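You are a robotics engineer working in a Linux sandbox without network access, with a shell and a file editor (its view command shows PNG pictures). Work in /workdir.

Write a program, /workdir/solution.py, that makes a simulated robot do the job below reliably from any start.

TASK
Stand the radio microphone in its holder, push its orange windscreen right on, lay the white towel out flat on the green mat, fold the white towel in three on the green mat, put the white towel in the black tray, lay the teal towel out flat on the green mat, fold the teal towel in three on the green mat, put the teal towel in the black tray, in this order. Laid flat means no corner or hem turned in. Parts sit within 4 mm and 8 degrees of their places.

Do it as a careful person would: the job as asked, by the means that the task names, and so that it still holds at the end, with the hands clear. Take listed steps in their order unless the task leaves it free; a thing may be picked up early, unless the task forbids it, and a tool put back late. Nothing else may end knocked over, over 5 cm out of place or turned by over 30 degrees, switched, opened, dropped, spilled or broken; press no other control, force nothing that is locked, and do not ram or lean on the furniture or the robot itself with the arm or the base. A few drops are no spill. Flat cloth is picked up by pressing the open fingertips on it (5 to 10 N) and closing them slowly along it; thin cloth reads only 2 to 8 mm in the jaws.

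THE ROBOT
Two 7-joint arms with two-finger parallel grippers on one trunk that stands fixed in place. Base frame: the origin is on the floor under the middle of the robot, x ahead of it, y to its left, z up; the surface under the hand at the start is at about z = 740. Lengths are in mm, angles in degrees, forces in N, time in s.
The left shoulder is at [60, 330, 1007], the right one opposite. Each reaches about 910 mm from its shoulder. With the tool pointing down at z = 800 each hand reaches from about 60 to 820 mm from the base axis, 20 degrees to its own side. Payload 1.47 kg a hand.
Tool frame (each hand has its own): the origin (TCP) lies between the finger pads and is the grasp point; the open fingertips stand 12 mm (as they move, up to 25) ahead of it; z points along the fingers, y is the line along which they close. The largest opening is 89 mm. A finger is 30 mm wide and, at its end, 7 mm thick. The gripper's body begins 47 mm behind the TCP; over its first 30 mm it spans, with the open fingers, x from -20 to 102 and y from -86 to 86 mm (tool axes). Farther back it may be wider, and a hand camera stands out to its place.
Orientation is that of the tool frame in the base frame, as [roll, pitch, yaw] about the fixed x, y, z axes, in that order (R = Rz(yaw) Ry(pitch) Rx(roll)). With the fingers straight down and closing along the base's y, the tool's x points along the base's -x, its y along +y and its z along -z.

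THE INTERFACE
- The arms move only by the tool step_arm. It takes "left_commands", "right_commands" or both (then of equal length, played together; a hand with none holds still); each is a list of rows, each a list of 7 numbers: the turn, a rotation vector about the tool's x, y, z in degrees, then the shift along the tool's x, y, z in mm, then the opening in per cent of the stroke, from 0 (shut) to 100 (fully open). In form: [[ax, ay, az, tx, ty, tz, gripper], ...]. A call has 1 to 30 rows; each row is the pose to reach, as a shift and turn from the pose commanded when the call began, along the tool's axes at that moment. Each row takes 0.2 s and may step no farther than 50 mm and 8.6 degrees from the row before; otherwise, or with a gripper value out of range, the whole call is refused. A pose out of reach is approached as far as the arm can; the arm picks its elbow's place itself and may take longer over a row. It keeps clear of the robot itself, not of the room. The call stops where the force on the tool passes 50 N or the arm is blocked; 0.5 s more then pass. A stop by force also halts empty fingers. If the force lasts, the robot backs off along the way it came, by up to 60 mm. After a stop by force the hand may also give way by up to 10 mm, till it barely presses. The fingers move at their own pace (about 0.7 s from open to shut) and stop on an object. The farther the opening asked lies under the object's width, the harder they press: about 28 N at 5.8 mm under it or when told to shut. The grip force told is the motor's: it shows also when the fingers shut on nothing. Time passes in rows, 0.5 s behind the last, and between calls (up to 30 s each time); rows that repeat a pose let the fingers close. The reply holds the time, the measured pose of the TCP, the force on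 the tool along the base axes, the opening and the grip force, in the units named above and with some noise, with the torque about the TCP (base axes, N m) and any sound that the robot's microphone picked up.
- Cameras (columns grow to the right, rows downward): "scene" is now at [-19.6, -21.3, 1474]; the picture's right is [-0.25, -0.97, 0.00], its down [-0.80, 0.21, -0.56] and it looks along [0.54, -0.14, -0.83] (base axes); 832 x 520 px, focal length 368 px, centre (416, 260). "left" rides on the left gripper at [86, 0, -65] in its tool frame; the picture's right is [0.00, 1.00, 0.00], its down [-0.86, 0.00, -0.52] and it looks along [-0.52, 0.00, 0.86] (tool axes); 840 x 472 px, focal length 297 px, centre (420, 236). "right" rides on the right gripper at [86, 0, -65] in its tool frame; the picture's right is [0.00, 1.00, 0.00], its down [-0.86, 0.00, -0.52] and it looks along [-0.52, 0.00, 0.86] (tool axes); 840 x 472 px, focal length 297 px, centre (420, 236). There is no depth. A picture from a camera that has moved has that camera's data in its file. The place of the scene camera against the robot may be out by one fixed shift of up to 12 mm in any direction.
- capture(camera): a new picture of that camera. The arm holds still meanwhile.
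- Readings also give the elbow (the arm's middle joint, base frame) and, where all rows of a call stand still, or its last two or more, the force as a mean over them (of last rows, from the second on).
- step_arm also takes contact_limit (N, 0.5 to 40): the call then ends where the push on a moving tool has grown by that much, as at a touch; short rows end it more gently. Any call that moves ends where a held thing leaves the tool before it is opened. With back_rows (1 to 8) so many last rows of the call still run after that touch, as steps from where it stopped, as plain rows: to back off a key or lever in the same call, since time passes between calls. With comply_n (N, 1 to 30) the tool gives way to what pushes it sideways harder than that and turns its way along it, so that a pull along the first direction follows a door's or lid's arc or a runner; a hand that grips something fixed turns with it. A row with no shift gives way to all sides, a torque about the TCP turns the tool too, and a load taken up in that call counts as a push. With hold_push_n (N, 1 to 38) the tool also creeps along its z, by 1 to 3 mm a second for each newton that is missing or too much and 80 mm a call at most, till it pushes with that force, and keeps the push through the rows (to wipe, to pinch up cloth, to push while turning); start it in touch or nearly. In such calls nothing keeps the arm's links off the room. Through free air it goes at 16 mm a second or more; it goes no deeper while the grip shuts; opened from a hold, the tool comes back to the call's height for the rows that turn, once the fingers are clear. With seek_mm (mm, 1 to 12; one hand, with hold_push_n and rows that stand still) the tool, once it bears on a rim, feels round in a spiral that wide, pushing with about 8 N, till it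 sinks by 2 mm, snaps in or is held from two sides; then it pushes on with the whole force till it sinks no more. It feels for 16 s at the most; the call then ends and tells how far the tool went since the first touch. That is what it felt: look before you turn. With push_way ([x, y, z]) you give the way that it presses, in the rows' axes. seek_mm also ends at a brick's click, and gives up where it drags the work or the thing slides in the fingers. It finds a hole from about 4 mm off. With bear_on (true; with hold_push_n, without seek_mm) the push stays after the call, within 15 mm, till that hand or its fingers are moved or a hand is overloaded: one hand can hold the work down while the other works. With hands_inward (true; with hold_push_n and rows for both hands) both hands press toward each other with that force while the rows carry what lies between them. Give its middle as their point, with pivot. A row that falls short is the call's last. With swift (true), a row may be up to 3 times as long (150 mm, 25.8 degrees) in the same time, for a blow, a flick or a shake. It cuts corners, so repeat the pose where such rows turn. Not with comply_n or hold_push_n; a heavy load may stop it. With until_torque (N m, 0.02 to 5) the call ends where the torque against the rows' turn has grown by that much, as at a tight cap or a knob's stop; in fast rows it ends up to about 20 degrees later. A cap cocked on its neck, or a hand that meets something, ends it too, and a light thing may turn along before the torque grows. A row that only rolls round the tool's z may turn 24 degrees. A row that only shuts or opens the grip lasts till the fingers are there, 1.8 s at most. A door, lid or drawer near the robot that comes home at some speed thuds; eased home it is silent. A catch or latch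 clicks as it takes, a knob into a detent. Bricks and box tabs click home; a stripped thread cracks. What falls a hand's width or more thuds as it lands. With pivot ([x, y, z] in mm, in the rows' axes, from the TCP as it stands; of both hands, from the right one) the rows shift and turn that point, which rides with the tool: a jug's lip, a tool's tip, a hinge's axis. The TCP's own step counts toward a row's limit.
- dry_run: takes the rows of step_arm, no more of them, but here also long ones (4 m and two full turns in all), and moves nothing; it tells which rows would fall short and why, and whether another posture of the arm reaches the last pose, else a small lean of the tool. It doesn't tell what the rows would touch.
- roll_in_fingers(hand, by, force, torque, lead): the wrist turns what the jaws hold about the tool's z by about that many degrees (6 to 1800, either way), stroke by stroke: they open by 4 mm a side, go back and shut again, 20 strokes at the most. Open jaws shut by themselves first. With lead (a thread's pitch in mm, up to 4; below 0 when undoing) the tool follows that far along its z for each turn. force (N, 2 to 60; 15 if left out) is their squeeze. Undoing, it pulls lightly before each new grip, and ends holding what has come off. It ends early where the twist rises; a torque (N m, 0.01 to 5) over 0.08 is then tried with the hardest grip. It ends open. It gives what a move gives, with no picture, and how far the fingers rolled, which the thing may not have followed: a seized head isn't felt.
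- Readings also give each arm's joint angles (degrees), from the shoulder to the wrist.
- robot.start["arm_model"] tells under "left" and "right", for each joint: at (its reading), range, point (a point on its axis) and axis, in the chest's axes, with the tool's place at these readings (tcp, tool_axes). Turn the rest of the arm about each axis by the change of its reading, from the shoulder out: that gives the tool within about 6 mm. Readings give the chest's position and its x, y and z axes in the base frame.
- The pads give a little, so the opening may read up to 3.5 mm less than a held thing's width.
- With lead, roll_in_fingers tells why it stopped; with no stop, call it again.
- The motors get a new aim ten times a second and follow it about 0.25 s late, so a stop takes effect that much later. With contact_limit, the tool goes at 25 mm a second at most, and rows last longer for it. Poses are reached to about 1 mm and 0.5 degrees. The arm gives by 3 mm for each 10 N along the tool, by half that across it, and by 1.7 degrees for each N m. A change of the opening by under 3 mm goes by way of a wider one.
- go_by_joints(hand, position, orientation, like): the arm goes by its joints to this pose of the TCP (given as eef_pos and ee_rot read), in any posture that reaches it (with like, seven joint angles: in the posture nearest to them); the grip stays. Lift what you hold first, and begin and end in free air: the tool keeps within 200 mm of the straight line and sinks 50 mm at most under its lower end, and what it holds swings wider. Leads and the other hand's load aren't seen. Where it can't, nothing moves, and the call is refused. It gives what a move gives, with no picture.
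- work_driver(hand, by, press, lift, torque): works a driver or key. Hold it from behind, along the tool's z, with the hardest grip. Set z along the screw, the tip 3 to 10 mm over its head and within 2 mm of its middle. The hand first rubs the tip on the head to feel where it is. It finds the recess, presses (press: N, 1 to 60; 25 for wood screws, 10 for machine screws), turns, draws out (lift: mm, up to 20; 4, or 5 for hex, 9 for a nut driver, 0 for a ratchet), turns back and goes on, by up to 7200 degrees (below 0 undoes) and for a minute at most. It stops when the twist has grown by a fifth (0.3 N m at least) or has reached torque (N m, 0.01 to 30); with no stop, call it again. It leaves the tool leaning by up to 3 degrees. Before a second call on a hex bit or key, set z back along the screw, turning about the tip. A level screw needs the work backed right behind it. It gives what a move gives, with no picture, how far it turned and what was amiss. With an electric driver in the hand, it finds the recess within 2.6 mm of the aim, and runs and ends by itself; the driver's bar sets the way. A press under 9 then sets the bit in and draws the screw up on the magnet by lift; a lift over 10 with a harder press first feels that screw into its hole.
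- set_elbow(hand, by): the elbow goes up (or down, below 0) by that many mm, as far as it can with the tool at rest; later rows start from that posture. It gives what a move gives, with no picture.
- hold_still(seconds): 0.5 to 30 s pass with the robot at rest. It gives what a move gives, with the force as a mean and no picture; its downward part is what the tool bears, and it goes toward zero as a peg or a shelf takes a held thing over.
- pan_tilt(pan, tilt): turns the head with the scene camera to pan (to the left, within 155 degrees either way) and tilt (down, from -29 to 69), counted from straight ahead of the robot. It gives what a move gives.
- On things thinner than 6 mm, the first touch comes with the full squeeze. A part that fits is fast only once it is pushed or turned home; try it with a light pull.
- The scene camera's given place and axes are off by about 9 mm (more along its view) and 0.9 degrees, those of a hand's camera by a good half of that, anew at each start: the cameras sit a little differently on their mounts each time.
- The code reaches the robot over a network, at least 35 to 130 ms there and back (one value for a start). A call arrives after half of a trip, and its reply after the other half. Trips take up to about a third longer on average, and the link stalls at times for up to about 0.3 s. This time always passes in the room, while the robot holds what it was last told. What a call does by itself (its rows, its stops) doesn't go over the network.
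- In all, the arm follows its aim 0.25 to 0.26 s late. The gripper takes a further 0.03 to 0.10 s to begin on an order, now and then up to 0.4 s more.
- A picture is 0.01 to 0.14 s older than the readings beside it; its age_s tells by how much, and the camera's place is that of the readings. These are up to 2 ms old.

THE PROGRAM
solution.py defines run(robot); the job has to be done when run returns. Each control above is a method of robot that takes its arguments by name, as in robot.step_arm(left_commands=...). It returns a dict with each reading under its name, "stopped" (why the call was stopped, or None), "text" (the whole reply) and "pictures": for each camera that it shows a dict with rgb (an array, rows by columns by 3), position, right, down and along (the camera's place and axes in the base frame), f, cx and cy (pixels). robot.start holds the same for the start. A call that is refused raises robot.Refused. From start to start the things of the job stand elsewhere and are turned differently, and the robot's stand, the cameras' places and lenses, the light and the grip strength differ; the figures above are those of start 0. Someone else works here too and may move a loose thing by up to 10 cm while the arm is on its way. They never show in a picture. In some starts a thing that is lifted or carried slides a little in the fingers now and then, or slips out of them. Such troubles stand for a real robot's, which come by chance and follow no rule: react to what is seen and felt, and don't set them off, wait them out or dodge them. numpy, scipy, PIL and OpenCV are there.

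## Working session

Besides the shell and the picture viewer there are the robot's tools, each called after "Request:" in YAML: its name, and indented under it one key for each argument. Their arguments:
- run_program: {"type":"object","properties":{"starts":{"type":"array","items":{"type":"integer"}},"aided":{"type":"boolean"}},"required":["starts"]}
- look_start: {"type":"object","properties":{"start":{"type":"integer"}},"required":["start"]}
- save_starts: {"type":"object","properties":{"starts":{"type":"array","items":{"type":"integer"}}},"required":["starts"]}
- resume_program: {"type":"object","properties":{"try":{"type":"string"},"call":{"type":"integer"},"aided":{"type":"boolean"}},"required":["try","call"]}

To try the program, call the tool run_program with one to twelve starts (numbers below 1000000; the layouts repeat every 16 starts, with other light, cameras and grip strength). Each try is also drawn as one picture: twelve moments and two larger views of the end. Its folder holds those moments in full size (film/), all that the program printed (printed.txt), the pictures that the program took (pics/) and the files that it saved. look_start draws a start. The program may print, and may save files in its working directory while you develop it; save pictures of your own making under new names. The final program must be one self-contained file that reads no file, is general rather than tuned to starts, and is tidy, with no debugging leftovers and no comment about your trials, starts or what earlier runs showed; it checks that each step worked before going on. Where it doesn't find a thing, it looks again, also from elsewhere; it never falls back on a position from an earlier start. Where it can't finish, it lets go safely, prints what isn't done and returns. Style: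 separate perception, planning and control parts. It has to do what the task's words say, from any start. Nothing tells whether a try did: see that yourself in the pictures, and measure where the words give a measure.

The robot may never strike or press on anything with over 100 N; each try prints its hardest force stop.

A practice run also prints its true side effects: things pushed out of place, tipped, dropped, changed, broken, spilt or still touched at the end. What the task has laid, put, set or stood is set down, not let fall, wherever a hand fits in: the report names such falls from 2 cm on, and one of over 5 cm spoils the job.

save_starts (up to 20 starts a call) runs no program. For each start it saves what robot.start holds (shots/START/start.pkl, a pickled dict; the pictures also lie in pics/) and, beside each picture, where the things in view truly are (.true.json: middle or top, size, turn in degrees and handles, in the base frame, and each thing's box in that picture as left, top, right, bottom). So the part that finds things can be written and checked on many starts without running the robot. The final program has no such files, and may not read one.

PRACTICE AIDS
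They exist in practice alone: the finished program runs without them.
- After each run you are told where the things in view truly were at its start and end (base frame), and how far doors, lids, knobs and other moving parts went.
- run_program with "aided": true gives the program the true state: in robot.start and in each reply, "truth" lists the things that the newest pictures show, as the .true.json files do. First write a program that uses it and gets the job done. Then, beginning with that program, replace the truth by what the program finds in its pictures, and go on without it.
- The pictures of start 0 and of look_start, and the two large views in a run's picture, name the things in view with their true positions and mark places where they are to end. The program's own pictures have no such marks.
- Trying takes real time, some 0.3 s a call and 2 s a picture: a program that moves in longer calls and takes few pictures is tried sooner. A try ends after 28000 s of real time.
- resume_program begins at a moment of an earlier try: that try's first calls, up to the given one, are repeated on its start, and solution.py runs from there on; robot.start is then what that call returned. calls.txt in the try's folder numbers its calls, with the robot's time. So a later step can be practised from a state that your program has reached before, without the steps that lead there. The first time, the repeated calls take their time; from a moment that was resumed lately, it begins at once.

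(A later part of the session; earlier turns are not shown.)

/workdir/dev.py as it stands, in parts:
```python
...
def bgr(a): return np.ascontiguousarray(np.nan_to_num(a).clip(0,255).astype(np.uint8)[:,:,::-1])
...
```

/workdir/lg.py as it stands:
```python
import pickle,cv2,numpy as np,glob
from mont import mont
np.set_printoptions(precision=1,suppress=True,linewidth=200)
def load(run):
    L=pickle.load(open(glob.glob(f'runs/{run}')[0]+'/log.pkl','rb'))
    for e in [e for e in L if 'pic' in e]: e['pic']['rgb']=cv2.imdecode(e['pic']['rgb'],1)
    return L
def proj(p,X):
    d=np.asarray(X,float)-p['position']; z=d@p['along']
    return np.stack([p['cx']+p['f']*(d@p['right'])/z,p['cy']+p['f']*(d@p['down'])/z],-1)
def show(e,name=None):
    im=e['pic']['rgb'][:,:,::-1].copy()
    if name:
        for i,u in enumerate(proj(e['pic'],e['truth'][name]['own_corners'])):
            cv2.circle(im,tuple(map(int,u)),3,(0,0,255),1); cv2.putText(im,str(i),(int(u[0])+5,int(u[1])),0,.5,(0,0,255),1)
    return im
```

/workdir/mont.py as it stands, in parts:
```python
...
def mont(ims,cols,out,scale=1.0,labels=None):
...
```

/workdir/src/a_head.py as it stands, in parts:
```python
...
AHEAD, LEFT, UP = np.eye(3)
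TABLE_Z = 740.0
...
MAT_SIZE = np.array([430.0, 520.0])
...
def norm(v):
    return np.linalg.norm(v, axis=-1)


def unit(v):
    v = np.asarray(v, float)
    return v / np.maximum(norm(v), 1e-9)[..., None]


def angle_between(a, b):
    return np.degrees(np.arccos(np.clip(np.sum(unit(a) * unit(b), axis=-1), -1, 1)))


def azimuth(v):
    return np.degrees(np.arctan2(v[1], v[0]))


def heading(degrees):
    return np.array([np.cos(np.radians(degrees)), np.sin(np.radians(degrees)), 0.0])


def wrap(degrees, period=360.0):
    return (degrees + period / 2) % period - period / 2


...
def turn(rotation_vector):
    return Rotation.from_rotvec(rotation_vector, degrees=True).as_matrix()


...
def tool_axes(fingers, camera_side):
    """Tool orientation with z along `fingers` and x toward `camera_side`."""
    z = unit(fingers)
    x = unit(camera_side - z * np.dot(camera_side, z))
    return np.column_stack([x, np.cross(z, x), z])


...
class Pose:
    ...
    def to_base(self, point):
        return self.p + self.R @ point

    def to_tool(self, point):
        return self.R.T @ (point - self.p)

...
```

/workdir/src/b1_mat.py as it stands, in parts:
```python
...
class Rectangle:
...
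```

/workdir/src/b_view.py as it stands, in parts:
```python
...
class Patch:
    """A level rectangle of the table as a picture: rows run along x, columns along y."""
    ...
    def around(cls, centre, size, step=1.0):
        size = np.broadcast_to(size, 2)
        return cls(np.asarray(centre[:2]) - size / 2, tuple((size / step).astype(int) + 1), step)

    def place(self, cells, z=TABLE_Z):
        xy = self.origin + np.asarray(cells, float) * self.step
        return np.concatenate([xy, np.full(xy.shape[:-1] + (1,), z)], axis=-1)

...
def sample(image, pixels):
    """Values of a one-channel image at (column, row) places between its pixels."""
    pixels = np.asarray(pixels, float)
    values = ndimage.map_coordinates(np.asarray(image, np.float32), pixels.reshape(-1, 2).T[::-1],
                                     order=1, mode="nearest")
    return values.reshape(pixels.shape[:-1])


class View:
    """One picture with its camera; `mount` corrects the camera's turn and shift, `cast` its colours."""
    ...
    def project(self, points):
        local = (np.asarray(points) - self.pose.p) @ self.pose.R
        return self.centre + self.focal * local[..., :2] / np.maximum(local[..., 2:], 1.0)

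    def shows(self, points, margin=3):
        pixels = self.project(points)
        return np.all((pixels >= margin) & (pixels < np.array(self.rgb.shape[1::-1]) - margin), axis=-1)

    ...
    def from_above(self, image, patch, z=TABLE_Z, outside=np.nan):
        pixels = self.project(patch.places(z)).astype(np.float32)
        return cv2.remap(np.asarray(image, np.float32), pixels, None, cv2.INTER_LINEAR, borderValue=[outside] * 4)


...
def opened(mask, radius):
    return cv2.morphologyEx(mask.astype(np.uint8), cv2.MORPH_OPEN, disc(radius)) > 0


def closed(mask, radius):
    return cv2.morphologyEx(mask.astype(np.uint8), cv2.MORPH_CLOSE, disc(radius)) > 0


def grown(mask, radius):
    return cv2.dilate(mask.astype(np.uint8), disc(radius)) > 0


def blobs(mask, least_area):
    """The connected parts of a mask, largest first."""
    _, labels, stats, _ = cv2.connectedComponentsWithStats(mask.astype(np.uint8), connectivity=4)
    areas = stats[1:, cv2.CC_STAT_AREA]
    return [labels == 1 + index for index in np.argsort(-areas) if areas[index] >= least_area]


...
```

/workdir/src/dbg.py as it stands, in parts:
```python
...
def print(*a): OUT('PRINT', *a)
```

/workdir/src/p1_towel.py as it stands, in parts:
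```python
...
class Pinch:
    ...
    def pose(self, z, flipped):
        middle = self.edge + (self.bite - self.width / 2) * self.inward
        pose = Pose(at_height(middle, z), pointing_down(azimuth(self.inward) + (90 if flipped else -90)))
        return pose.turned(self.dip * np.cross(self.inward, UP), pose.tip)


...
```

View /workdir/tmp/a.png

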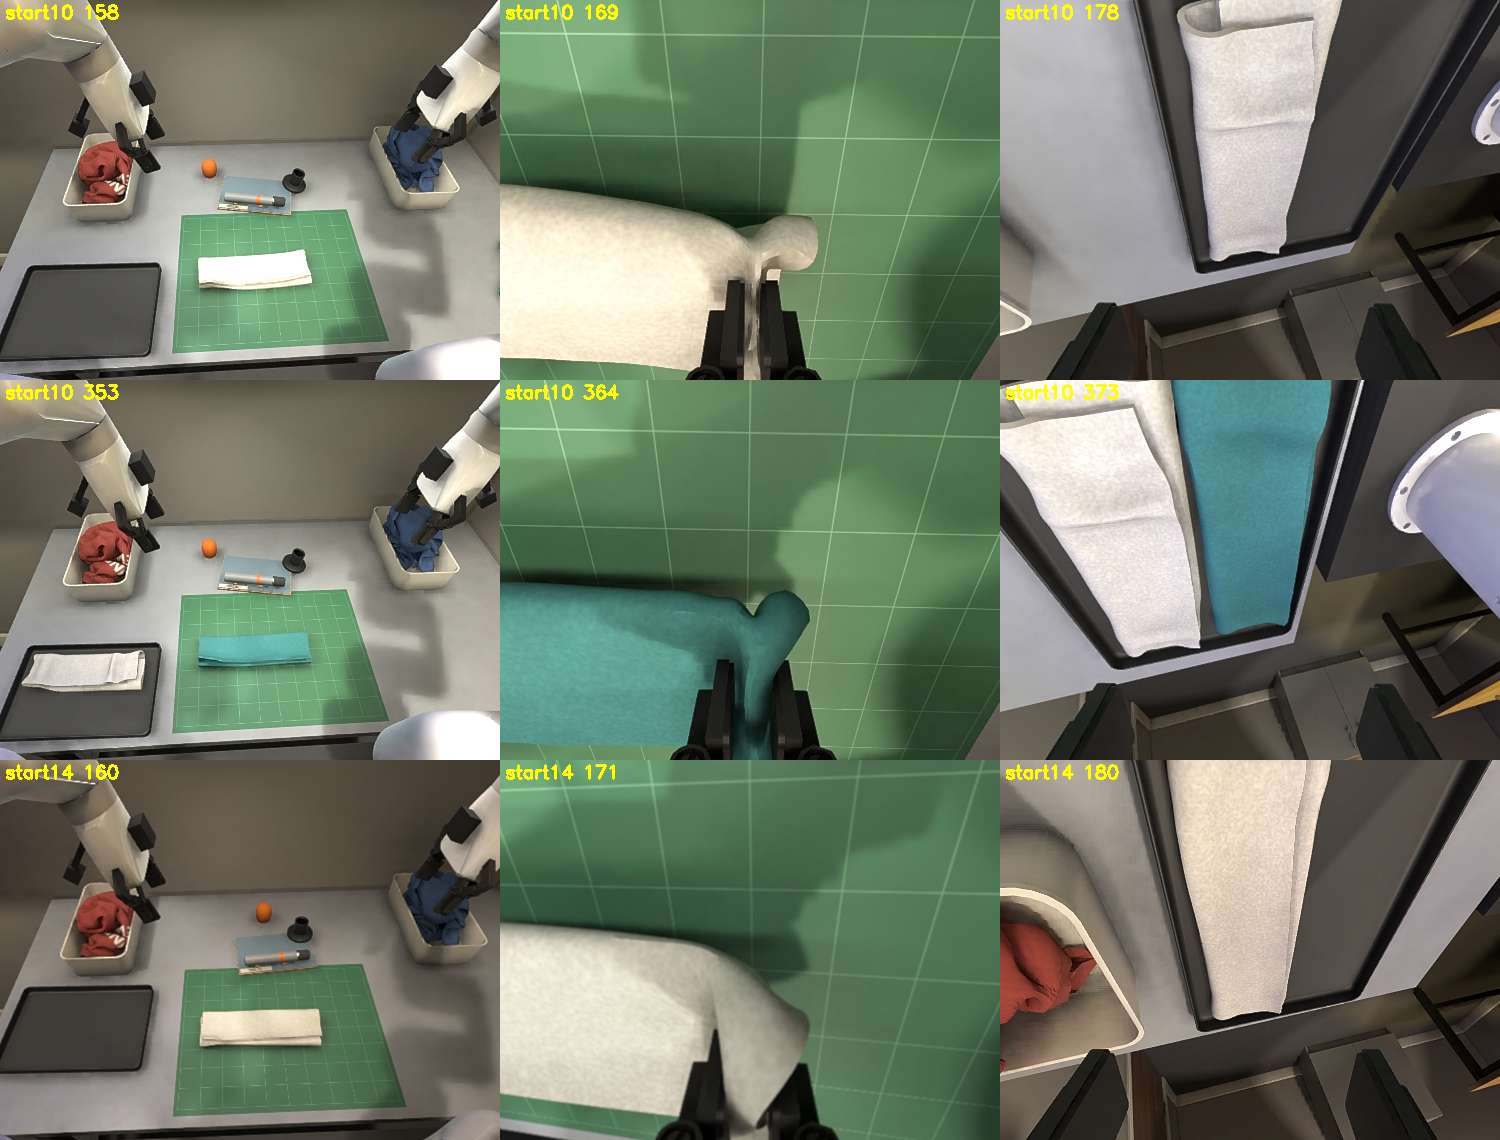

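View /workdir/tmp/b.png

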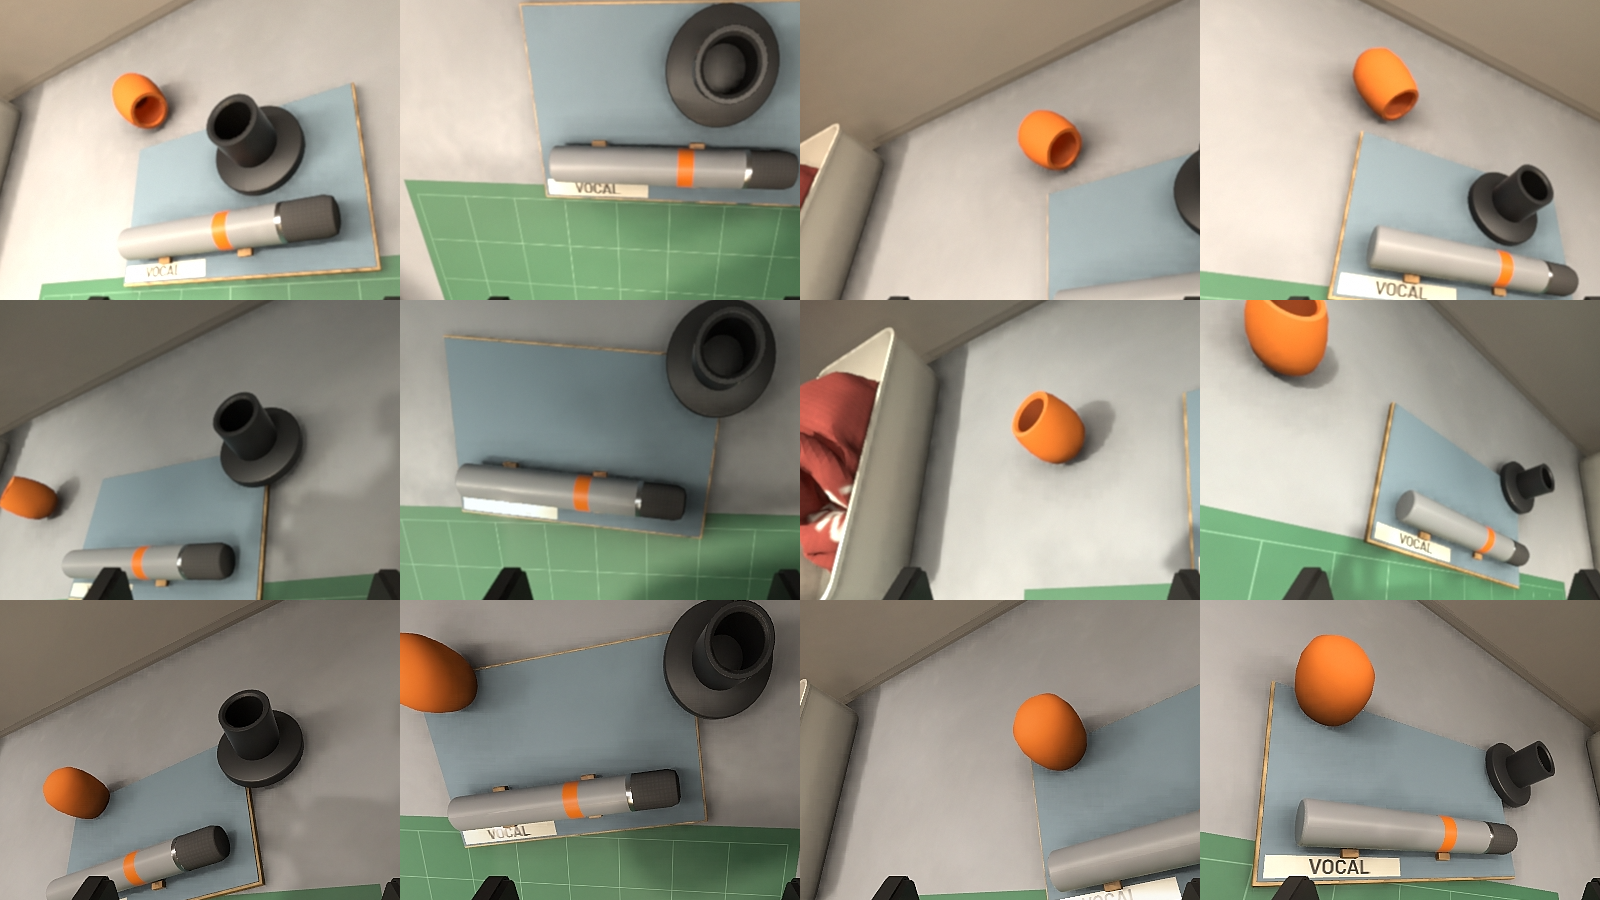

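```bash
cd /workdir && cat > mv.py <<'E'
from dev import *
STARTS=[2,3,5,7,8,9,10,11,12,13,14,15]
def micdata(i):
    f=f'tmp/mic{i}.pkl'
    if not os.path.exists(f):
        L=load(f'008_start{i}'); k=[j for j,e in enumerate(L) if e['cam']=='cal'][0]
        pickle.dump((L[k],L[k-3:k]+L[k+1:k+5]),open(f,'wb'))
    cal,ps=pickle.load(open(f,'rb'))
    return [View(p['cam'],p['pic'],cal['mounts'][p['cam']],cal['casts'][p['cam']]) for p in ps],ps[-1]['truth'],Rectangle(cal['mat'][0],cal['mat'][1],MAT_SIZE)
E
python3 - <<'E'
from mv import *
ims=[]
for i in STARTS:
    vs,T,mat=micdata(i); row=[]
    for name in ('microphone holder','foam windscreen','radio microphone'):
        t=T[name]; row.append((t['centre'],t['tilt'],t['yaw']))
    h=np.array(T['microphone holder']['centre']); b=np.array(T['vocal board']['centre'])+[10,30,2]; w=np.array(T['foam windscreen']['centre'])
    f=lambda v,p:'%.0f/%.2f/%.2f'%tuple(sample(a,v.project(p)) for a in (v.brightness,v.redness,v.blueness))
    print(i,[r[1] for r in row],T['vocal board']['size'],'|',*[f(vs[k],h) for k in (0,2,3)],'|',*[f(vs[k],b) for k in (0,2,3)],'|',f(vs[5],w),'|',f(vs[3],np.array(T['radio microphone']['centre'])))
    if i in (3,7,12):
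        for k,p in ((3,h),(6,h),(6,w),(5,w),(0,h)):
            u=vs[k].project(p); ims.append(cv2.getRectSubPix(bgr(255*(vs[k].rgb/255)**.6),(130,130),tuple(u)))
mont(ims,5,'tmp/a.png',2.4)
E
```

```text
2 [0, 90, 90] [230.0, 150.0, 15.0] | 28/-0.02/-0.02 31/0.01/-0.02 46/-0.02/-0.05 | 134/-0.14/0.07 148/-0.14/0.06 208/-0.13/0.06 | 160/0.40/-0.78 | 196/0.13/-0.47
3 [11, 0, 90] [230.0, 150.0, 15.0] | 33/-0.02/0.00 28/-0.05/-0.03 30/0.02/-0.09 | 137/-0.14/0.06 129/-0.14/0.07 147/-0.12/0.06 | 124/0.65/-0.90 | 157/0.44/-0.48
5 [0, 17, 90] [230.0, 150.0, 15.0] | 32/0.01/-0.00 28/-0.00/-0.01 22/-0.04/-0.06 | 127/-0.13/0.07 120/-0.12/0.06 117/-0.13/0.05 | 95/0.68/-0.99 | 132/0.49/-0.58
7 [0, 165, 90] [230.0, 150.0, 15.0] | 30/-0.00/0.03 28/-0.05/-0.01 28/-0.01/-0.04 | 141/-0.16/0.08 129/-0.15/0.07 146/-0.15/0.06 | 143/0.62/-0.89 | 166/0.41/-0.37
8 [0, 0, 90] [230.0, 150.0, 15.0] | 29/-0.03/0.01 30/-0.02/-0.02 24/-0.03/-0.04 | 119/-0.13/0.07 106/-0.13/0.06 106/-0.13/0.05 | 126/0.63/-0.90 | 132/0.59/-0.86
9 [13, 0, 90] [230.0, 150.0, 15.0] | 36/-0.00/0.02 29/-0.03/-0.04 57/0.00/-0.02 | 152/-0.15/0.08 127/-0.15/0.08 155/-0.13/0.07 | 115/0.65/-0.92 | 157/0.48/-0.60
10 [11, 0, 90] [230.0, 150.0, 15.0] | 39/-0.03/-0.01 39/-0.02/-0.02 59/0.01/-0.03 | 157/-0.14/0.07 168/-0.12/0.06 149/-0.14/0.05 | 128/0.62/-0.89 | 169/0.27/-0.24
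11 [9, 0, 90] [230.0, 150.0, 15.0] | 40/-0.02/0.01 35/-0.01/-0.02 27/-0.03/-0.04 | 161/-0.13/0.06 139/-0.13/0.06 138/-0.12/0.05 | 125/0.64/-0.90 | 136/0.55/-0.83
12 [12, 0, 90] [230.0, 150.0, 15.0] | 39/-0.04/-0.03 36/-0.04/-0.01 57/0.01/-0.02 | 168/-0.14/0.07 161/-0.13/0.07 158/-0.13/0.06 | 140/0.63/-0.89 | 154/0.48/-0.67
13 [10, 90, 90] [230.0, 150.0, 15.0] | 32/-0.03/0.02 30/-0.03/0.00 29/0.00/-0.01 | 142/-0.14/0.07 127/-0.15/0.07 130/-0.15/0.06 | 143/0.56/-0.77 | 137/0.59/-0.82
14 [0, 0, 90] [230.0, 150.0, 15.0] | 31/-0.01/0.03 25/0.00/-0.03 24/-0.04/-0.05 | 148/-0.14/0.07 125/-0.14/0.06 129/-0.13/0.06 | 101/0.68/-0.94 | 123/0.64/-1.04
15 [0, 14, 90] [230.0, 150.0, 15.0] | 27/0.01/0.01 25/0.03/-0.01 18/-0.01/-0.04 | 127/-0.14/0.06 113/-0.14/0.06 111/-0.14/0.05 | 100/0.67/-0.94 | 122/0.58/-0.68
```

View /workdir/tmp/a.png

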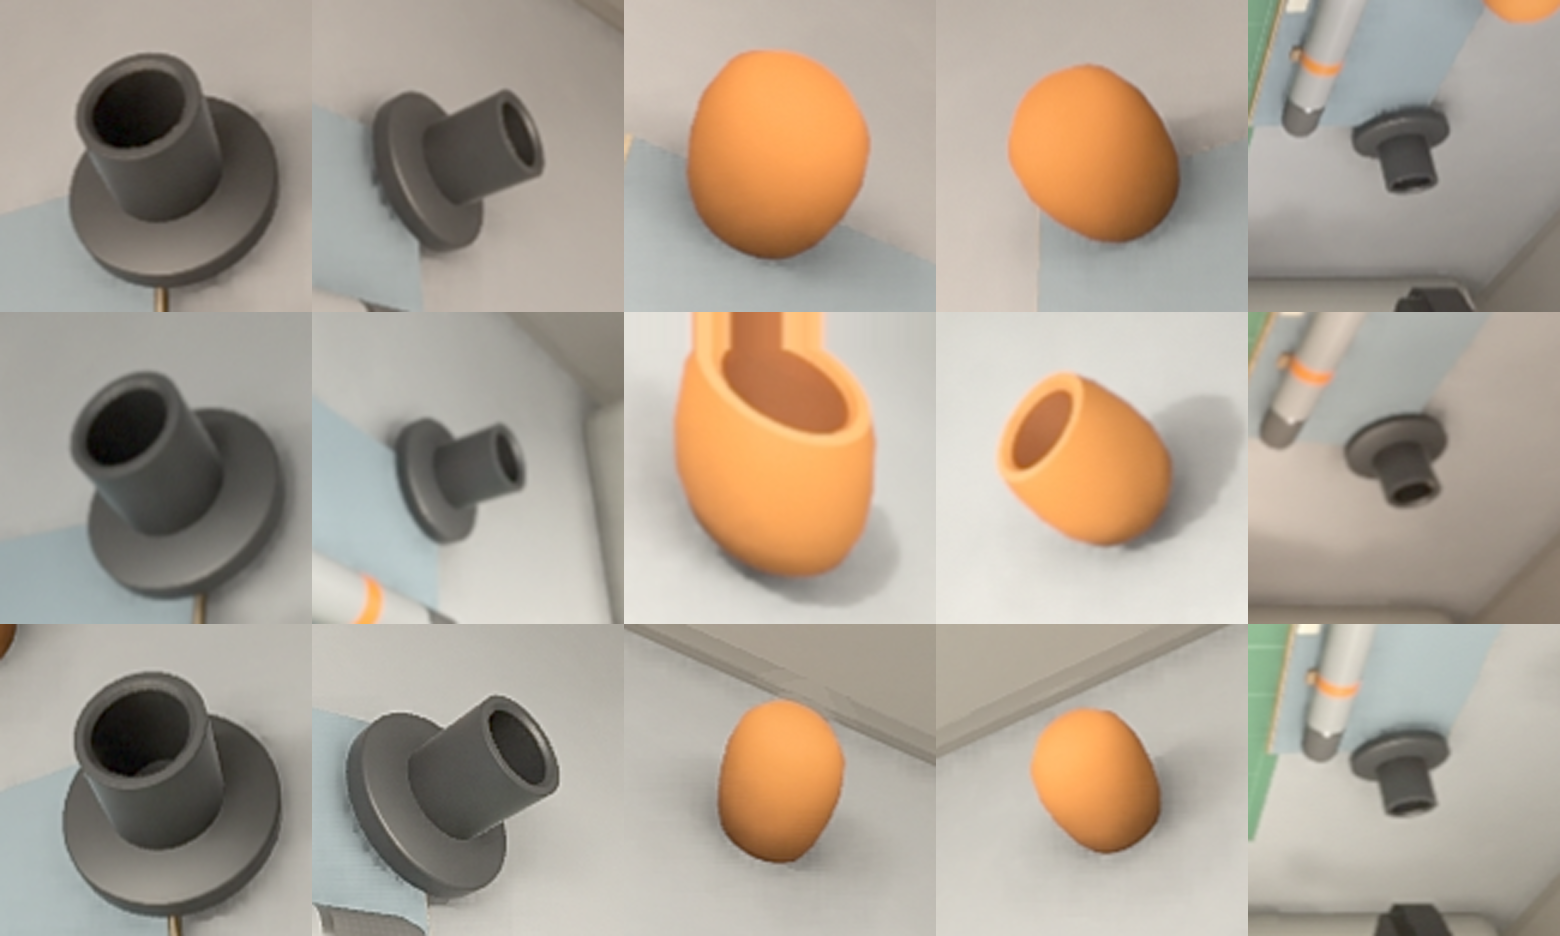

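```bash
cd /workdir && cat > src/b3_parts.py <<'E'
# ----------------------------------------------------------------------------
# Perception: microphone, holder and windscreen, which are all round about one axis
# ----------------------------------------------------------------------------

# Profiles: (height above the foot, radius)
HOLDER = np.array([(0, 39.5), (2, 40), (8, 40), (10, 38.5), (10.1, 21), (50.5, 21), (52, 20)])
MICROPHONE = np.array([(0, 13), (2, 15), (184, 15), (190, 11)], float)
WINDSCREEN = np.array([(0, 18), (3, 20), (14, 24), (26, 25.5), (38, 24), (48, 18), (55, 9), (57, 0)], float)
BAND_AT = 126.0          # the middle of the microphone's orange band, from its tail
BOARD_SIZE = np.array([150.0, 230.0])
BOARD_TOP = TABLE_Z + 9


@dataclass
class Part:
    foot: np.ndarray
    axis: np.ndarray
    profile: np.ndarray

    def at(self, height):
        return self.foot + height * self.axis

    @property
    def length(self):
        return self.profile[-1, 0]

    @property
    def centre(self):
        return self.at(self.length / 2)

    @property
    def top(self):
        return self.at(self.length)

    @property
    def tilt(self):
        return angle_between(self.axis, UP)

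    @property
    def frame(self):
        return Pose(self.foot, tool_axes(self.axis, np.eye(3)[np.argmin(abs(self.axis))]))

    def shifted(self, by):
        return Part(self.foot + by, self.axis, self.profile)

    def carried(self, start, end):
        """Where it is after the hand that holds it has gone from one pose to another."""
        return Part(end.to_base(start.to_tool(self.foot)), end.R @ start.R.T @ self.axis, self.profile)

    def rings(self, spacing=4.0, count=48):
        """Places on its surface, ring by ring from the foot up."""
        heights = np.union1d(self.profile[:, 0], np.arange(0, self.length, spacing))
        radii = np.interp(heights, *self.profile.T)
        spokes = np.array([heading(angle) for angle in np.arange(count) * 360 / count]) @ self.frame.R.T
        return self.foot + heights[:, None, None] * self.axis + radii[:, None, None] * spokes

    def extent(self, directions):
        """How far it reaches along each direction."""
        along = (directions @ self.axis)[:, None]
        across = np.sqrt(np.maximum(1 - along ** 2, 0))
        return directions @ self.foot + np.max(along * self.profile[:, 0] + across * self.profile[:, 1], axis=1)


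def orangeness(view):
    """Above zero on the windscreen and on the microphone's band."""
    return np.minimum(view.redness - 0.2, -0.33 - view.blueness)


def darkness(view):
    return (view.brightness < 62) & (abs(view.redness) < 0.11)


def agreed(views, masks, patch, z):
    """Where on a level all views that look there, and at least two, have their mask set."""
    above = np.array([view.from_above(mask, patch, z) for view, mask in zip(views, masks)])
    return ~np.any(above < 0.5, axis=0) & (np.sum(above > 0.5, axis=0) >= 2)


def silhouette_edges(view, part, reach):
    """Places on the part's silhouette, with the outward normal and the nearest strong edge of the picture."""
    rings = part.rings()
    pixels = view.project(rings)
    low = pixels.min(axis=(0, 1)) - 3
    canvas = np.zeros(np.minimum(pixels.max(axis=(0, 1)) - low + 4, 1500).astype(int)[::-1], np.uint8)
    for pair in zip(pixels, pixels[1:]):
        cv2.fillConvexPoly(canvas, cv2.convexHull(np.round(np.vstack(pair) - low).astype(np.int32)), 1)
    contours, _ = cv2.findContours(canvas, cv2.RETR_EXTERNAL, cv2.CHAIN_APPROX_NONE)
    if not contours:
        return np.zeros((0, 3)), np.zeros((0, 2)), np.zeros((0, 2))
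    contour = ndimage.gaussian_filter1d(max(contours, key=len)[:, 0] + low, 2.0, axis=0, mode="wrap")
    normals = unit(np.roll(contour, -1, axis=0) - np.roll(contour, 1, axis=0))[:, ::-1] * [-1, 1]
    every = slice(None, None, max(2, len(contour) // 90))
    contour, normals, pixels = contour[every], normals[every], pixels.reshape(-1, 2)
    nearest = np.argmin(norm(pixels - (contour + 12 * normals)[:, None]) + 0.2 * norm(pixels - contour[:, None]), axis=1)
    places, pixels = rings.reshape(-1, 3)[nearest], pixels[nearest]
    span = max(2.5, reach * view.focal / norm(part.centre - view.pose.p))
    offsets = np.arange(-span - 1, span + 1.1, 0.5)
    probes = pixels[:, None] + offsets[:, None] * normals[:, None]
    red, green, blue = (np.gradient(sample(view.smooth[..., channel], probes), axis=1) for channel in range(3))
    change = np.sqrt(green ** 2 + 4 * (red - blue) ** 2)
    if part.profile is HOLDER:
        change = np.maximum(green, 0)
    peak = np.argmax((change * np.exp(-(offsets / span) ** 2))[:, 2:-2], axis=1) + 2
    near = np.abs(np.arange(len(offsets)) - peak[:, None]) <= 4
    strength = np.max(change * near, axis=1)
    weights = np.maximum(change - 0.6 * strength[:, None], 1e-9) * near
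    edges = pixels + (weights @ offsets / weights.sum(axis=1))[:, None] * normals
    good = (strength > 1.5) & view.shows(places, margin=span + 2)
    return places[good], normals[good], edges[good]


def fit_to_edges(part, views, reaches=(9, 6, 4, 2.5, 2.5)):
    """Moves the part till its silhouettes lie on edges of the pictures. Also gives the share that does."""
    for reach in reaches:
        matches = [(view, *silhouette_edges(view, part, reach)) for view in views]
        start = Pose(part.centre, part.frame.R)

        def moved(values):
            return Pose(start.p + values[:3], start.R @ turn(np.r_[values[3:], 0]))

        def misfit(values):
            end = moved(values)
            return np.concatenate([values / 30] + [
                np.sum((view.project(end.p + (places - start.p) @ start.R @ end.R.T) - edges) * normals, axis=1)
                for view, places, normals, edges in matches])

        result = least_squares(misfit, np.zeros(5), loss="cauchy", f_scale=reach / 3)
        part = part.carried(start, moved(result.x))
    return part, np.sum(np.abs(result.fun[5:]) < 1.0) / max(len(result.fun) - 5, 60)


def tangent_planes(view, likeness, place, radius):
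    """Normals of planes through the camera that touch the coloured patch around `place`."""
    middle = unit(place - view.pose.p)
    size = int(min(300, 5 * radius * view.focal / max((place - view.pose.p) @ view.pose.R[:, 2], 40)))
    steps = np.arange(-size, size + 1) / 2
    pixels = view.project(place) + np.stack(np.meshgrid(steps, steps), axis=-1)
    aside = norm(np.cross(view.rays(pixels), place - view.pose.p))
    patches = [patch for patch in blobs(opened((sample(likeness, pixels) > 0) & (aside < 1.6 * radius), size // 20), 200)
               if aside[patch].min() < radius / 2]
    if not patches or not view.shows(place):
        return np.zeros((0, 3))
    rim = pixels[patches[0] & ~ndimage.binary_erosion(patches[0])]
    rays = view.rays(rim)
    sides = np.array([heading(angle) for angle in range(0, 360, 8)]) @ tool_axes(middle, view.pose.R[:, 0]).T
    spreads = (rays @ sides.T) / (rays @ middle)[:, None]
    whole = view.shows(view.pose.p + 100 * rays[spreads.argmax(axis=0)], margin=2)
    return unit(sides - spreads.max(axis=0)[:, None] * middle)[whole]


def fit_windscreen(views, centre, axes):
    """The windscreen near `centre` that best fits its orange silhouettes, trying each of `axes`; or None."""
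    planes = [tangent_planes(view, orangeness(view), centre, 34) for view in views]
    if sum(len(normals) > 20 for normals in planes) < 2:
        return None
    normals = np.vstack(planes)
    eyes = np.repeat([view.pose.p for view in views], [len(part) for part in planes], axis=0)
    sharpness = 250 / np.maximum(norm(eyes - centre), 200)

    def placed(values):
        return Part(values[:3] - 28.5 * unit(values[3:]), unit(values[3:]), WINDSCREEN)

    def misfit(values):
        return np.r_[sharpness * (placed(values).extent(normals) - np.sum(normals * eyes, axis=1)), norm(values[3:]) - 30]

    best = min((least_squares(misfit, np.r_[centre, 30 * axis], loss="cauchy", f_scale=0.7, max_nfev=25)
                for axis in axes), key=lambda result: result.cost)
    return placed(best.x) if np.median(np.abs(best.fun)) < 1.0 else None


def find_windscreen(views, patch):
    spots = blobs(opened(agreed(views, [orangeness(view) > 0 for view in views], patch, TABLE_Z + 32), 5), 120)
    axes = unit([corner for corner in itertools.product((-1, 0, 1), repeat=3) if np.abs(corner).sum() % 2])
    return fit_windscreen(views, patch.place(np.argwhere(spots[0]).mean(axis=0), TABLE_Z + 32), axes) if spots else None


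def find_holder(views, patch):
    dark = agreed(views, [closed(darkness(view), 4) for view in views], patch, TABLE_Z + 22)
    for spot in blobs(opened(dark, 10), 450)[:3]:
        guess = Part(patch.place(np.argwhere(spot).mean(axis=0), TABLE_Z + 7), UP, HOLDER)
        holder, share = fit_to_edges(guess, views, (14, 11, 9, 6, 4, 2.5, 2.5))
        if share > 0.55:
            return holder
    return None


def find_lying_microphone(views, patch):
    """The microphone by its orange band, with the dark head on one side and the grey body on the other."""
    z = BOARD_TOP + 13
    orange, dark = [orangeness(view) > 0 for view in views], [darkness(view) for view in views]
    grey = [(view.brightness > 62) & (abs(view.redness) < 0.07) & (abs(view.blueness) < 0.06) for view in views]
    ways = np.array([heading(angle) for angle in range(0, 360, 3)])

    def share_of(masks, band, first, last):
        places = band + np.linspace(first, last, 12)[:, None, None] * ways
        return np.min([np.where(view.shows(places), sample(mask, view.project(places)), 1)
                       for view, mask in zip(views, masks)], axis=0).mean(axis=0)

    guesses = []
    for spot in blobs(agreed(views, [grown(mask, 5) for mask in orange], patch, z + 12), 25):
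        band = patch.place(np.argwhere(spot).mean(axis=0), z)
        scores = ndimage.gaussian_filter1d(share_of(dark, band, 34, 60) * share_of(grey, band, -120, -20),
                                           2.0, mode="wrap")
        way = ways[scores.argmax()]
        guesses.append((scores.max(), Part(band - BAND_AT * way, way, MICROPHONE)))
    for score, guess in sorted(guesses, key=lambda guess: -guess[0])[:2]:
        microphone, share = fit_to_edges(guess, views, (14, 11, 9, 6, 4, 2.5, 2.5))
        if score > 0.15 and share > 0.5:
            return microphone
    return None


E
cat > t4.py <<'E'
from mv import *
import time
P=Patch.around([760,-60],np.array([480,900]),2)
ims=[]
def drawpart(im,v,p):
    X,n,e=silhouette_edges(v,p,2.5)
    for u in v.project(X): cv2.circle(im,tuple(np.round(u*16).astype(int)),8,(0,255,0),-1,16,4)
if __name__=='__main__':
  for i in STARTS:
    vs,T,mat=micdata(i)
    for sel in ([0,1,2],[3,6,0]):
        V=[vs[k] for k in sel]; o=[]; t=time.time()
        for f,name in ((find_holder,'microphone holder'),(find_windscreen,'foam windscreen'),(find_lying_microphone,'radio microphone')):
            p=f(V,P); o.append('%s t%.0f/%d az%.0f s%.2f'%(p.centre-T[name]['centre'],p.tilt,T[name]['tilt'],wrap(azimuth(p.axis)-T[name]['yaw']-90),fit_to_edges(p,V,(2.5,))[1]) if p else 'NONE')
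        print(i,' | '.join(o),'%.1fs'%(time.time()-t))
E
python3 t4.py
```

```text
2 [0.4 0.1 0.1] t1/0 az24 s0.97 | [0.  1.1 0.8] t87/90 az2 s0.92 | NONE 1.2s
2 NONE | [ 0.2 -0.2  0.3] t80/90 az4 s0.77 | NONE 1.1s
3 [ 1.6 -0.5  0.1] t11/11 az-9 s0.93 | [ 1.2 -0.3  2.4] t2/0 az78 s0.88 | NONE 1.1s
3 [ 0.4 -0.7  0.6] t11/11 az-11 s0.93 | [ 0.6 -0.1  2.2] t9/0 az132 s0.67 | NONE 1.2s
5 [ 1.  -0.4 -0.3] t0/0 az-94 s1.00 | [1.2 0.1 0.8] t18/17 az99 s0.89 | NONE 1.1s
5 [ 0.1 -0.8  0.4] t0/0 az99 s0.99 | [ 0.5 -0.3  1.1] t22/17 az99 s0.55 | NONE 1.3s
7 [-0.5 -1.  -0.7] t1/0 az-77 s0.91 | [-0.9  0.2 -1. ] t160/165 az-130 s0.97 | NONE 1.2s
7 [-1.  -0.8  0.1] t0/0 az-51 s0.96 | [-1.8 -0.  -0.5] t160/165 az-123 s0.72 | NONE 1.5s
8 [ 0.1  0.4 -0.4] t0/0 az52 s0.95 | [-0.3 -0.2  1.9] t3/0 az-39 s0.93 | NONE 1.3s
8 [ 0.3 -0.   0.1] t0/0 az-93 s0.96 | [ 0.4 -0.5  1.6] t6/0 az41 s0.76 | NONE 1.3s
9 [ 2.2  1.5 -0.5] t13/13 az-88 s0.93 | [1.4 2.2 1.7] t5/0 az-38 s0.88 | NONE 1.2s
9 [ 0.4 -1.   1. ] t13/13 az-89 s0.82 | [ 1.  -0.1  0.8] t12/0 az-85 s0.62 | NONE 1.3s
10 [1.6 0.7 0.3] t11/11 az74 s0.99 | [0.6 0.8 2.2] t5/0 az31 s0.91 | NONE 1.0s
10 [ 1.4 -0.2  0.6] t11/11 az74 s0.89 | [1.3 0.1 1.2] t10/0 az53 s0.64 | NONE 1.2s
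11 [-0.8 -0.2 -0.6] t9/9 az53 s0.98 | [ 0.2 -0.3  1.6] t2/0 az-19 s0.87 | NONE 1.1s
11 [-0.2  0.  -0.2] t9/9 az51 s0.95 | [ 0.4 -0.2  1.9] t12/0 az-52 s0.66 | NONE 1.3s
12 [ 0.8  0.6 -0.5] t12/12 az88 s0.95 | [-0.  -0.1  2.1] t4/0 az-148 s0.90 | NONE 1.1s
12 [ 0.6 -0.3  0.4] t12/12 az85 s0.91 | [ 0.5 -0.8  1.4] t8/0 az174 s0.66 | NONE 1.3s
13 [-0.3 -0.1 -0. ] t10/10 az28 s0.95 | [ 1.  -0.1  1.4] t88/90 az1 s0.91 | NONE 1.2s
13 [-0.7  0.8 -0. ] t10/10 az28 s0.90 | [-0.1  0.4  2.2] t81/90 az3 s0.51 | NONE 1.5s
14 [ 0.5 -1.  -0.1] t1/0 az163 s0.96 | [-0.9 -0.1  2.7] t2/0 az12 s0.91 | NONE 1.5s
14 [ 1.3 -0.1  0.3] t0/0 az-158 s0.96 | [-0.5  0.8  2.4] t5/0 az134 s0.73 | NONE 1.4s
15 [-0.7 -0.8  0.2] t0/0 az-30 s1.00 | [ 0.5 -0.3  0.3] t17/14 az-161 s0.88 | NONE 1.1s
15 [-0.9  0.2  0. ] t0/0 az-114 s1.00 | [-0.5  0.8  1.4] t21/14 az-165 s0.63 | NONE 1.3s
```

```bash
cd /workdir && python3 - <<'E'
from t4 import *
D=[]
for i in STARTS:
    vs,T,mat=micdata(i); t=T['foam windscreen']; c=np.array(t['centre'])
    if t['tilt'] not in (0,90): continue
    a=UP if t['tilt']==0 else heading(t['yaw']+90)
    if t['tilt']==0: c[2]=np.mean(t['foot_top_z'])
    for v in vs[3:]:
        if norm(v.pose.p-c)>340 or not v.shows(c,60): continue
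        n=tangent_planes(v,orangeness(v),c,34)
        D+=list(zip(np.degrees(np.arcsin(n@a)),n@(v.pose.p-c)))
D=np.array(D); 
ang=np.arange(-80,81,8.); h=np.array([np.median(D[abs(D[:,0]-x)<2.5,1]) for x in ang]); print(np.c_[ang,h].T)
z=np.array([-28.5,-27,-24,-20,-15,-10,-5,0,4,8,12,16,20,23,26,27.5,28.5])
print([(float(zz+28.5),round(float(np.min((h-zz*np.sin(np.radians(ang)))/np.cos(np.radians(ang)))),1)) for zz in z])
ims=[]
for i in (2,7,11):
    vs,T,mat=micdata(i); t=T['radio microphone']; a=heading(t['yaw']+90); c=np.array(t['centre']); m=Part(c-95*a,a,MICROPHONE)
    for k in (4,0,2):
        v=vs[k]; s=np.arange(-6,200,.5); up=unit(np.cross(a,np.cross(v.pose.p-c,a))); X=m.foot+s[:,None]*a+15*up
        o=sample(orangeness(v),v.project(X))>0; d=sample(darkness(v),v.project(X))>.5
        print(i,k,s[o][[0,-1]] if o.any() else 0,s[d][[0,-1]] if d.any() else 0,[float('%.2f'%sample(q,v.project(X[130]))) for q in (v.brightness,v.redness,v.blueness)],sample(v.brightness,v.project(X[355])))
    v=vs[4]; im=bgr(v.rgb); drawpart(im,v,m); ims.append(cv2.getRectSubPix(im,(320,90),tuple(v.project(c))))
mont(ims,1,'tmp/a.png',3.5)
E
```

```text
[[-80.  -72.  -64.  -56.  -48.  -40.  -32.  -24.  -16.   -8.    0.    8.   16.   24.   32.   40.   48.   56.   64.   72.   80. ]
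 [  nan  32.4  33.4  33.8  33.9  32.6  31.4  29.5  27.5  25.6  25.1  25.5  26.   27.1  27.7  28.2  28.7  29.2  28.8   nan   nan]]
[(0.0, nan), (1.5, nan), (4.5, nan), (8.5, nan), (13.5, nan), (18.5, nan), (23.5, nan), (28.5, nan), (32.5, nan), (36.5, nan), (40.5, nan), (44.5, nan), (48.5, nan), (51.5, nan), (54.5, nan), (56.0, nan), (57.0, nan)]
2 4 [102. 112.] 0 [194.07, -0.01, -0.0] 73.671906
2 0 [101.5 111. ] 0 [151.31, -0.01, -0.0] 71.299385
2 2 [101.5 111. ] 0 [159.52, 0.0, -0.03] 71.54719
7 4 [101.  111.5] [154.5 189.5] [152.88, -0.01, -0.0] 42.06483
7 0 [102.  110.5] 0 [169.64, -0.01, 0.01] 80.71544
7 2 [102. 110.] 0 [169.8, -0.01, -0.02] 69.23972
11 4 [100.5 110.5] [162.  191.5] [163.02, 0.0, -0.02] 56.97015
11 0 [101.5 109.5] 0 [185.97, -0.0, -0.0] 84.54896
11 2 [101. 111.] 0 [163.34, 0.01, -0.02] 68.49261
numpy/_core/fromnumeric.py:3860: RuntimeWarning: Mean of empty slice.
  return _methods._mean(a, axis=axis, dtype=dtype,
numpy/_core/_methods.py:144: RuntimeWarning: invalid value encountered in scalar divide
  ret = ret.dtype.type(ret / rcount)
```

View /workdir/tmp/a.png

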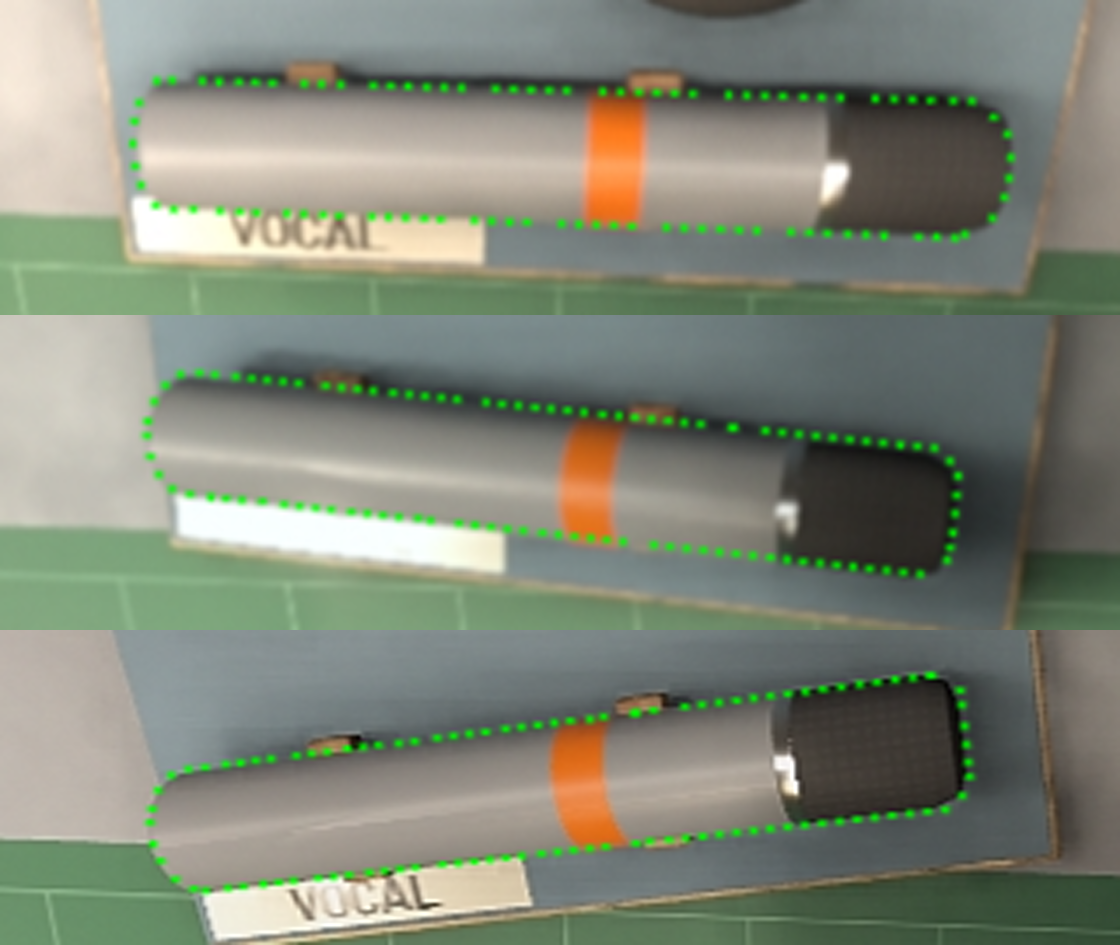

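```bash
cd /workdir && python3 - <<'E' 2>&1 | grep -v Warn
from t4 import *
ang=np.arange(-72,65,8.); h=np.array([32.4,33.4,33.8,33.9,32.6,31.4,29.5,27.5,25.6,25.1,25.5,26.,27.1,27.7,28.2,28.7,29.2,28.8])
z=np.array([-28.5,-27,-24,-20,-15,-10,-5,0,4,8,12,16,20,23,26,27.5,28.5])
print([(float(zz+28.5),round(float(np.min((h-zz*np.sin(np.radians(ang)))/np.cos(np.radians(ang)))),1)) for zz in z])
R=[]
for i in STARTS:
    vs,T,mat=micdata(i); t=T['radio microphone']; a=heading(t['yaw']+90); c=np.array(t['centre']); m=Part(c-95*a,a,MICROPHONE)
    for v in vs[3:5]:
        X,n,e=silhouette_edges(v,m,3); R+=list(zip((X-m.foot)@a,np.sum((e-v.project(X))*n,1)*((X-v.pose.p)@v.pose.R[:,2])/v.focal,(X-c)@np.cross(UP,a)))
R=np.array(R)
for s in range(10,190,20): print(s,[round(np.median(R[(abs(R[:,0]-s)<9)&(R[:,2]*k>5),1]),1) for k in (1,-1)],end='; ')
E
```

```text
[(0.0, 17.1), (1.5, 19.9), (4.5, 21.6), (8.5, 22.9), (13.5, 23.7), (18.5, 24.4), (23.5, 25.1), (28.5, 25.1), (32.5, 25.1), (36.5, 24.6), (40.5, 23.6), (44.5, 22.5), (48.5, 20.0), (51.5, 17.3), (54.5, 12.4), (56.0, 9.3), (57.0, 7.3)]
10 [np.float64(-0.1), np.float64(0.1)]; 30 [np.float64(-0.1), np.float64(0.2)]; 50 [np.float64(-0.0), np.float64(-0.0)]; 70 [np.float64(-0.1), np.float64(-0.0)]; 90 [np.float64(-0.7), np.float64(-0.3)]; 110 [np.float64(0.2), np.float64(0.1)]; 130 [np.float64(-0.1), np.float64(-0.1)]; 150 [np.float64(0.1), np.float64(-0.3)]; 170 [np.float64(0.4), np.float64(-0.3)]; 
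```

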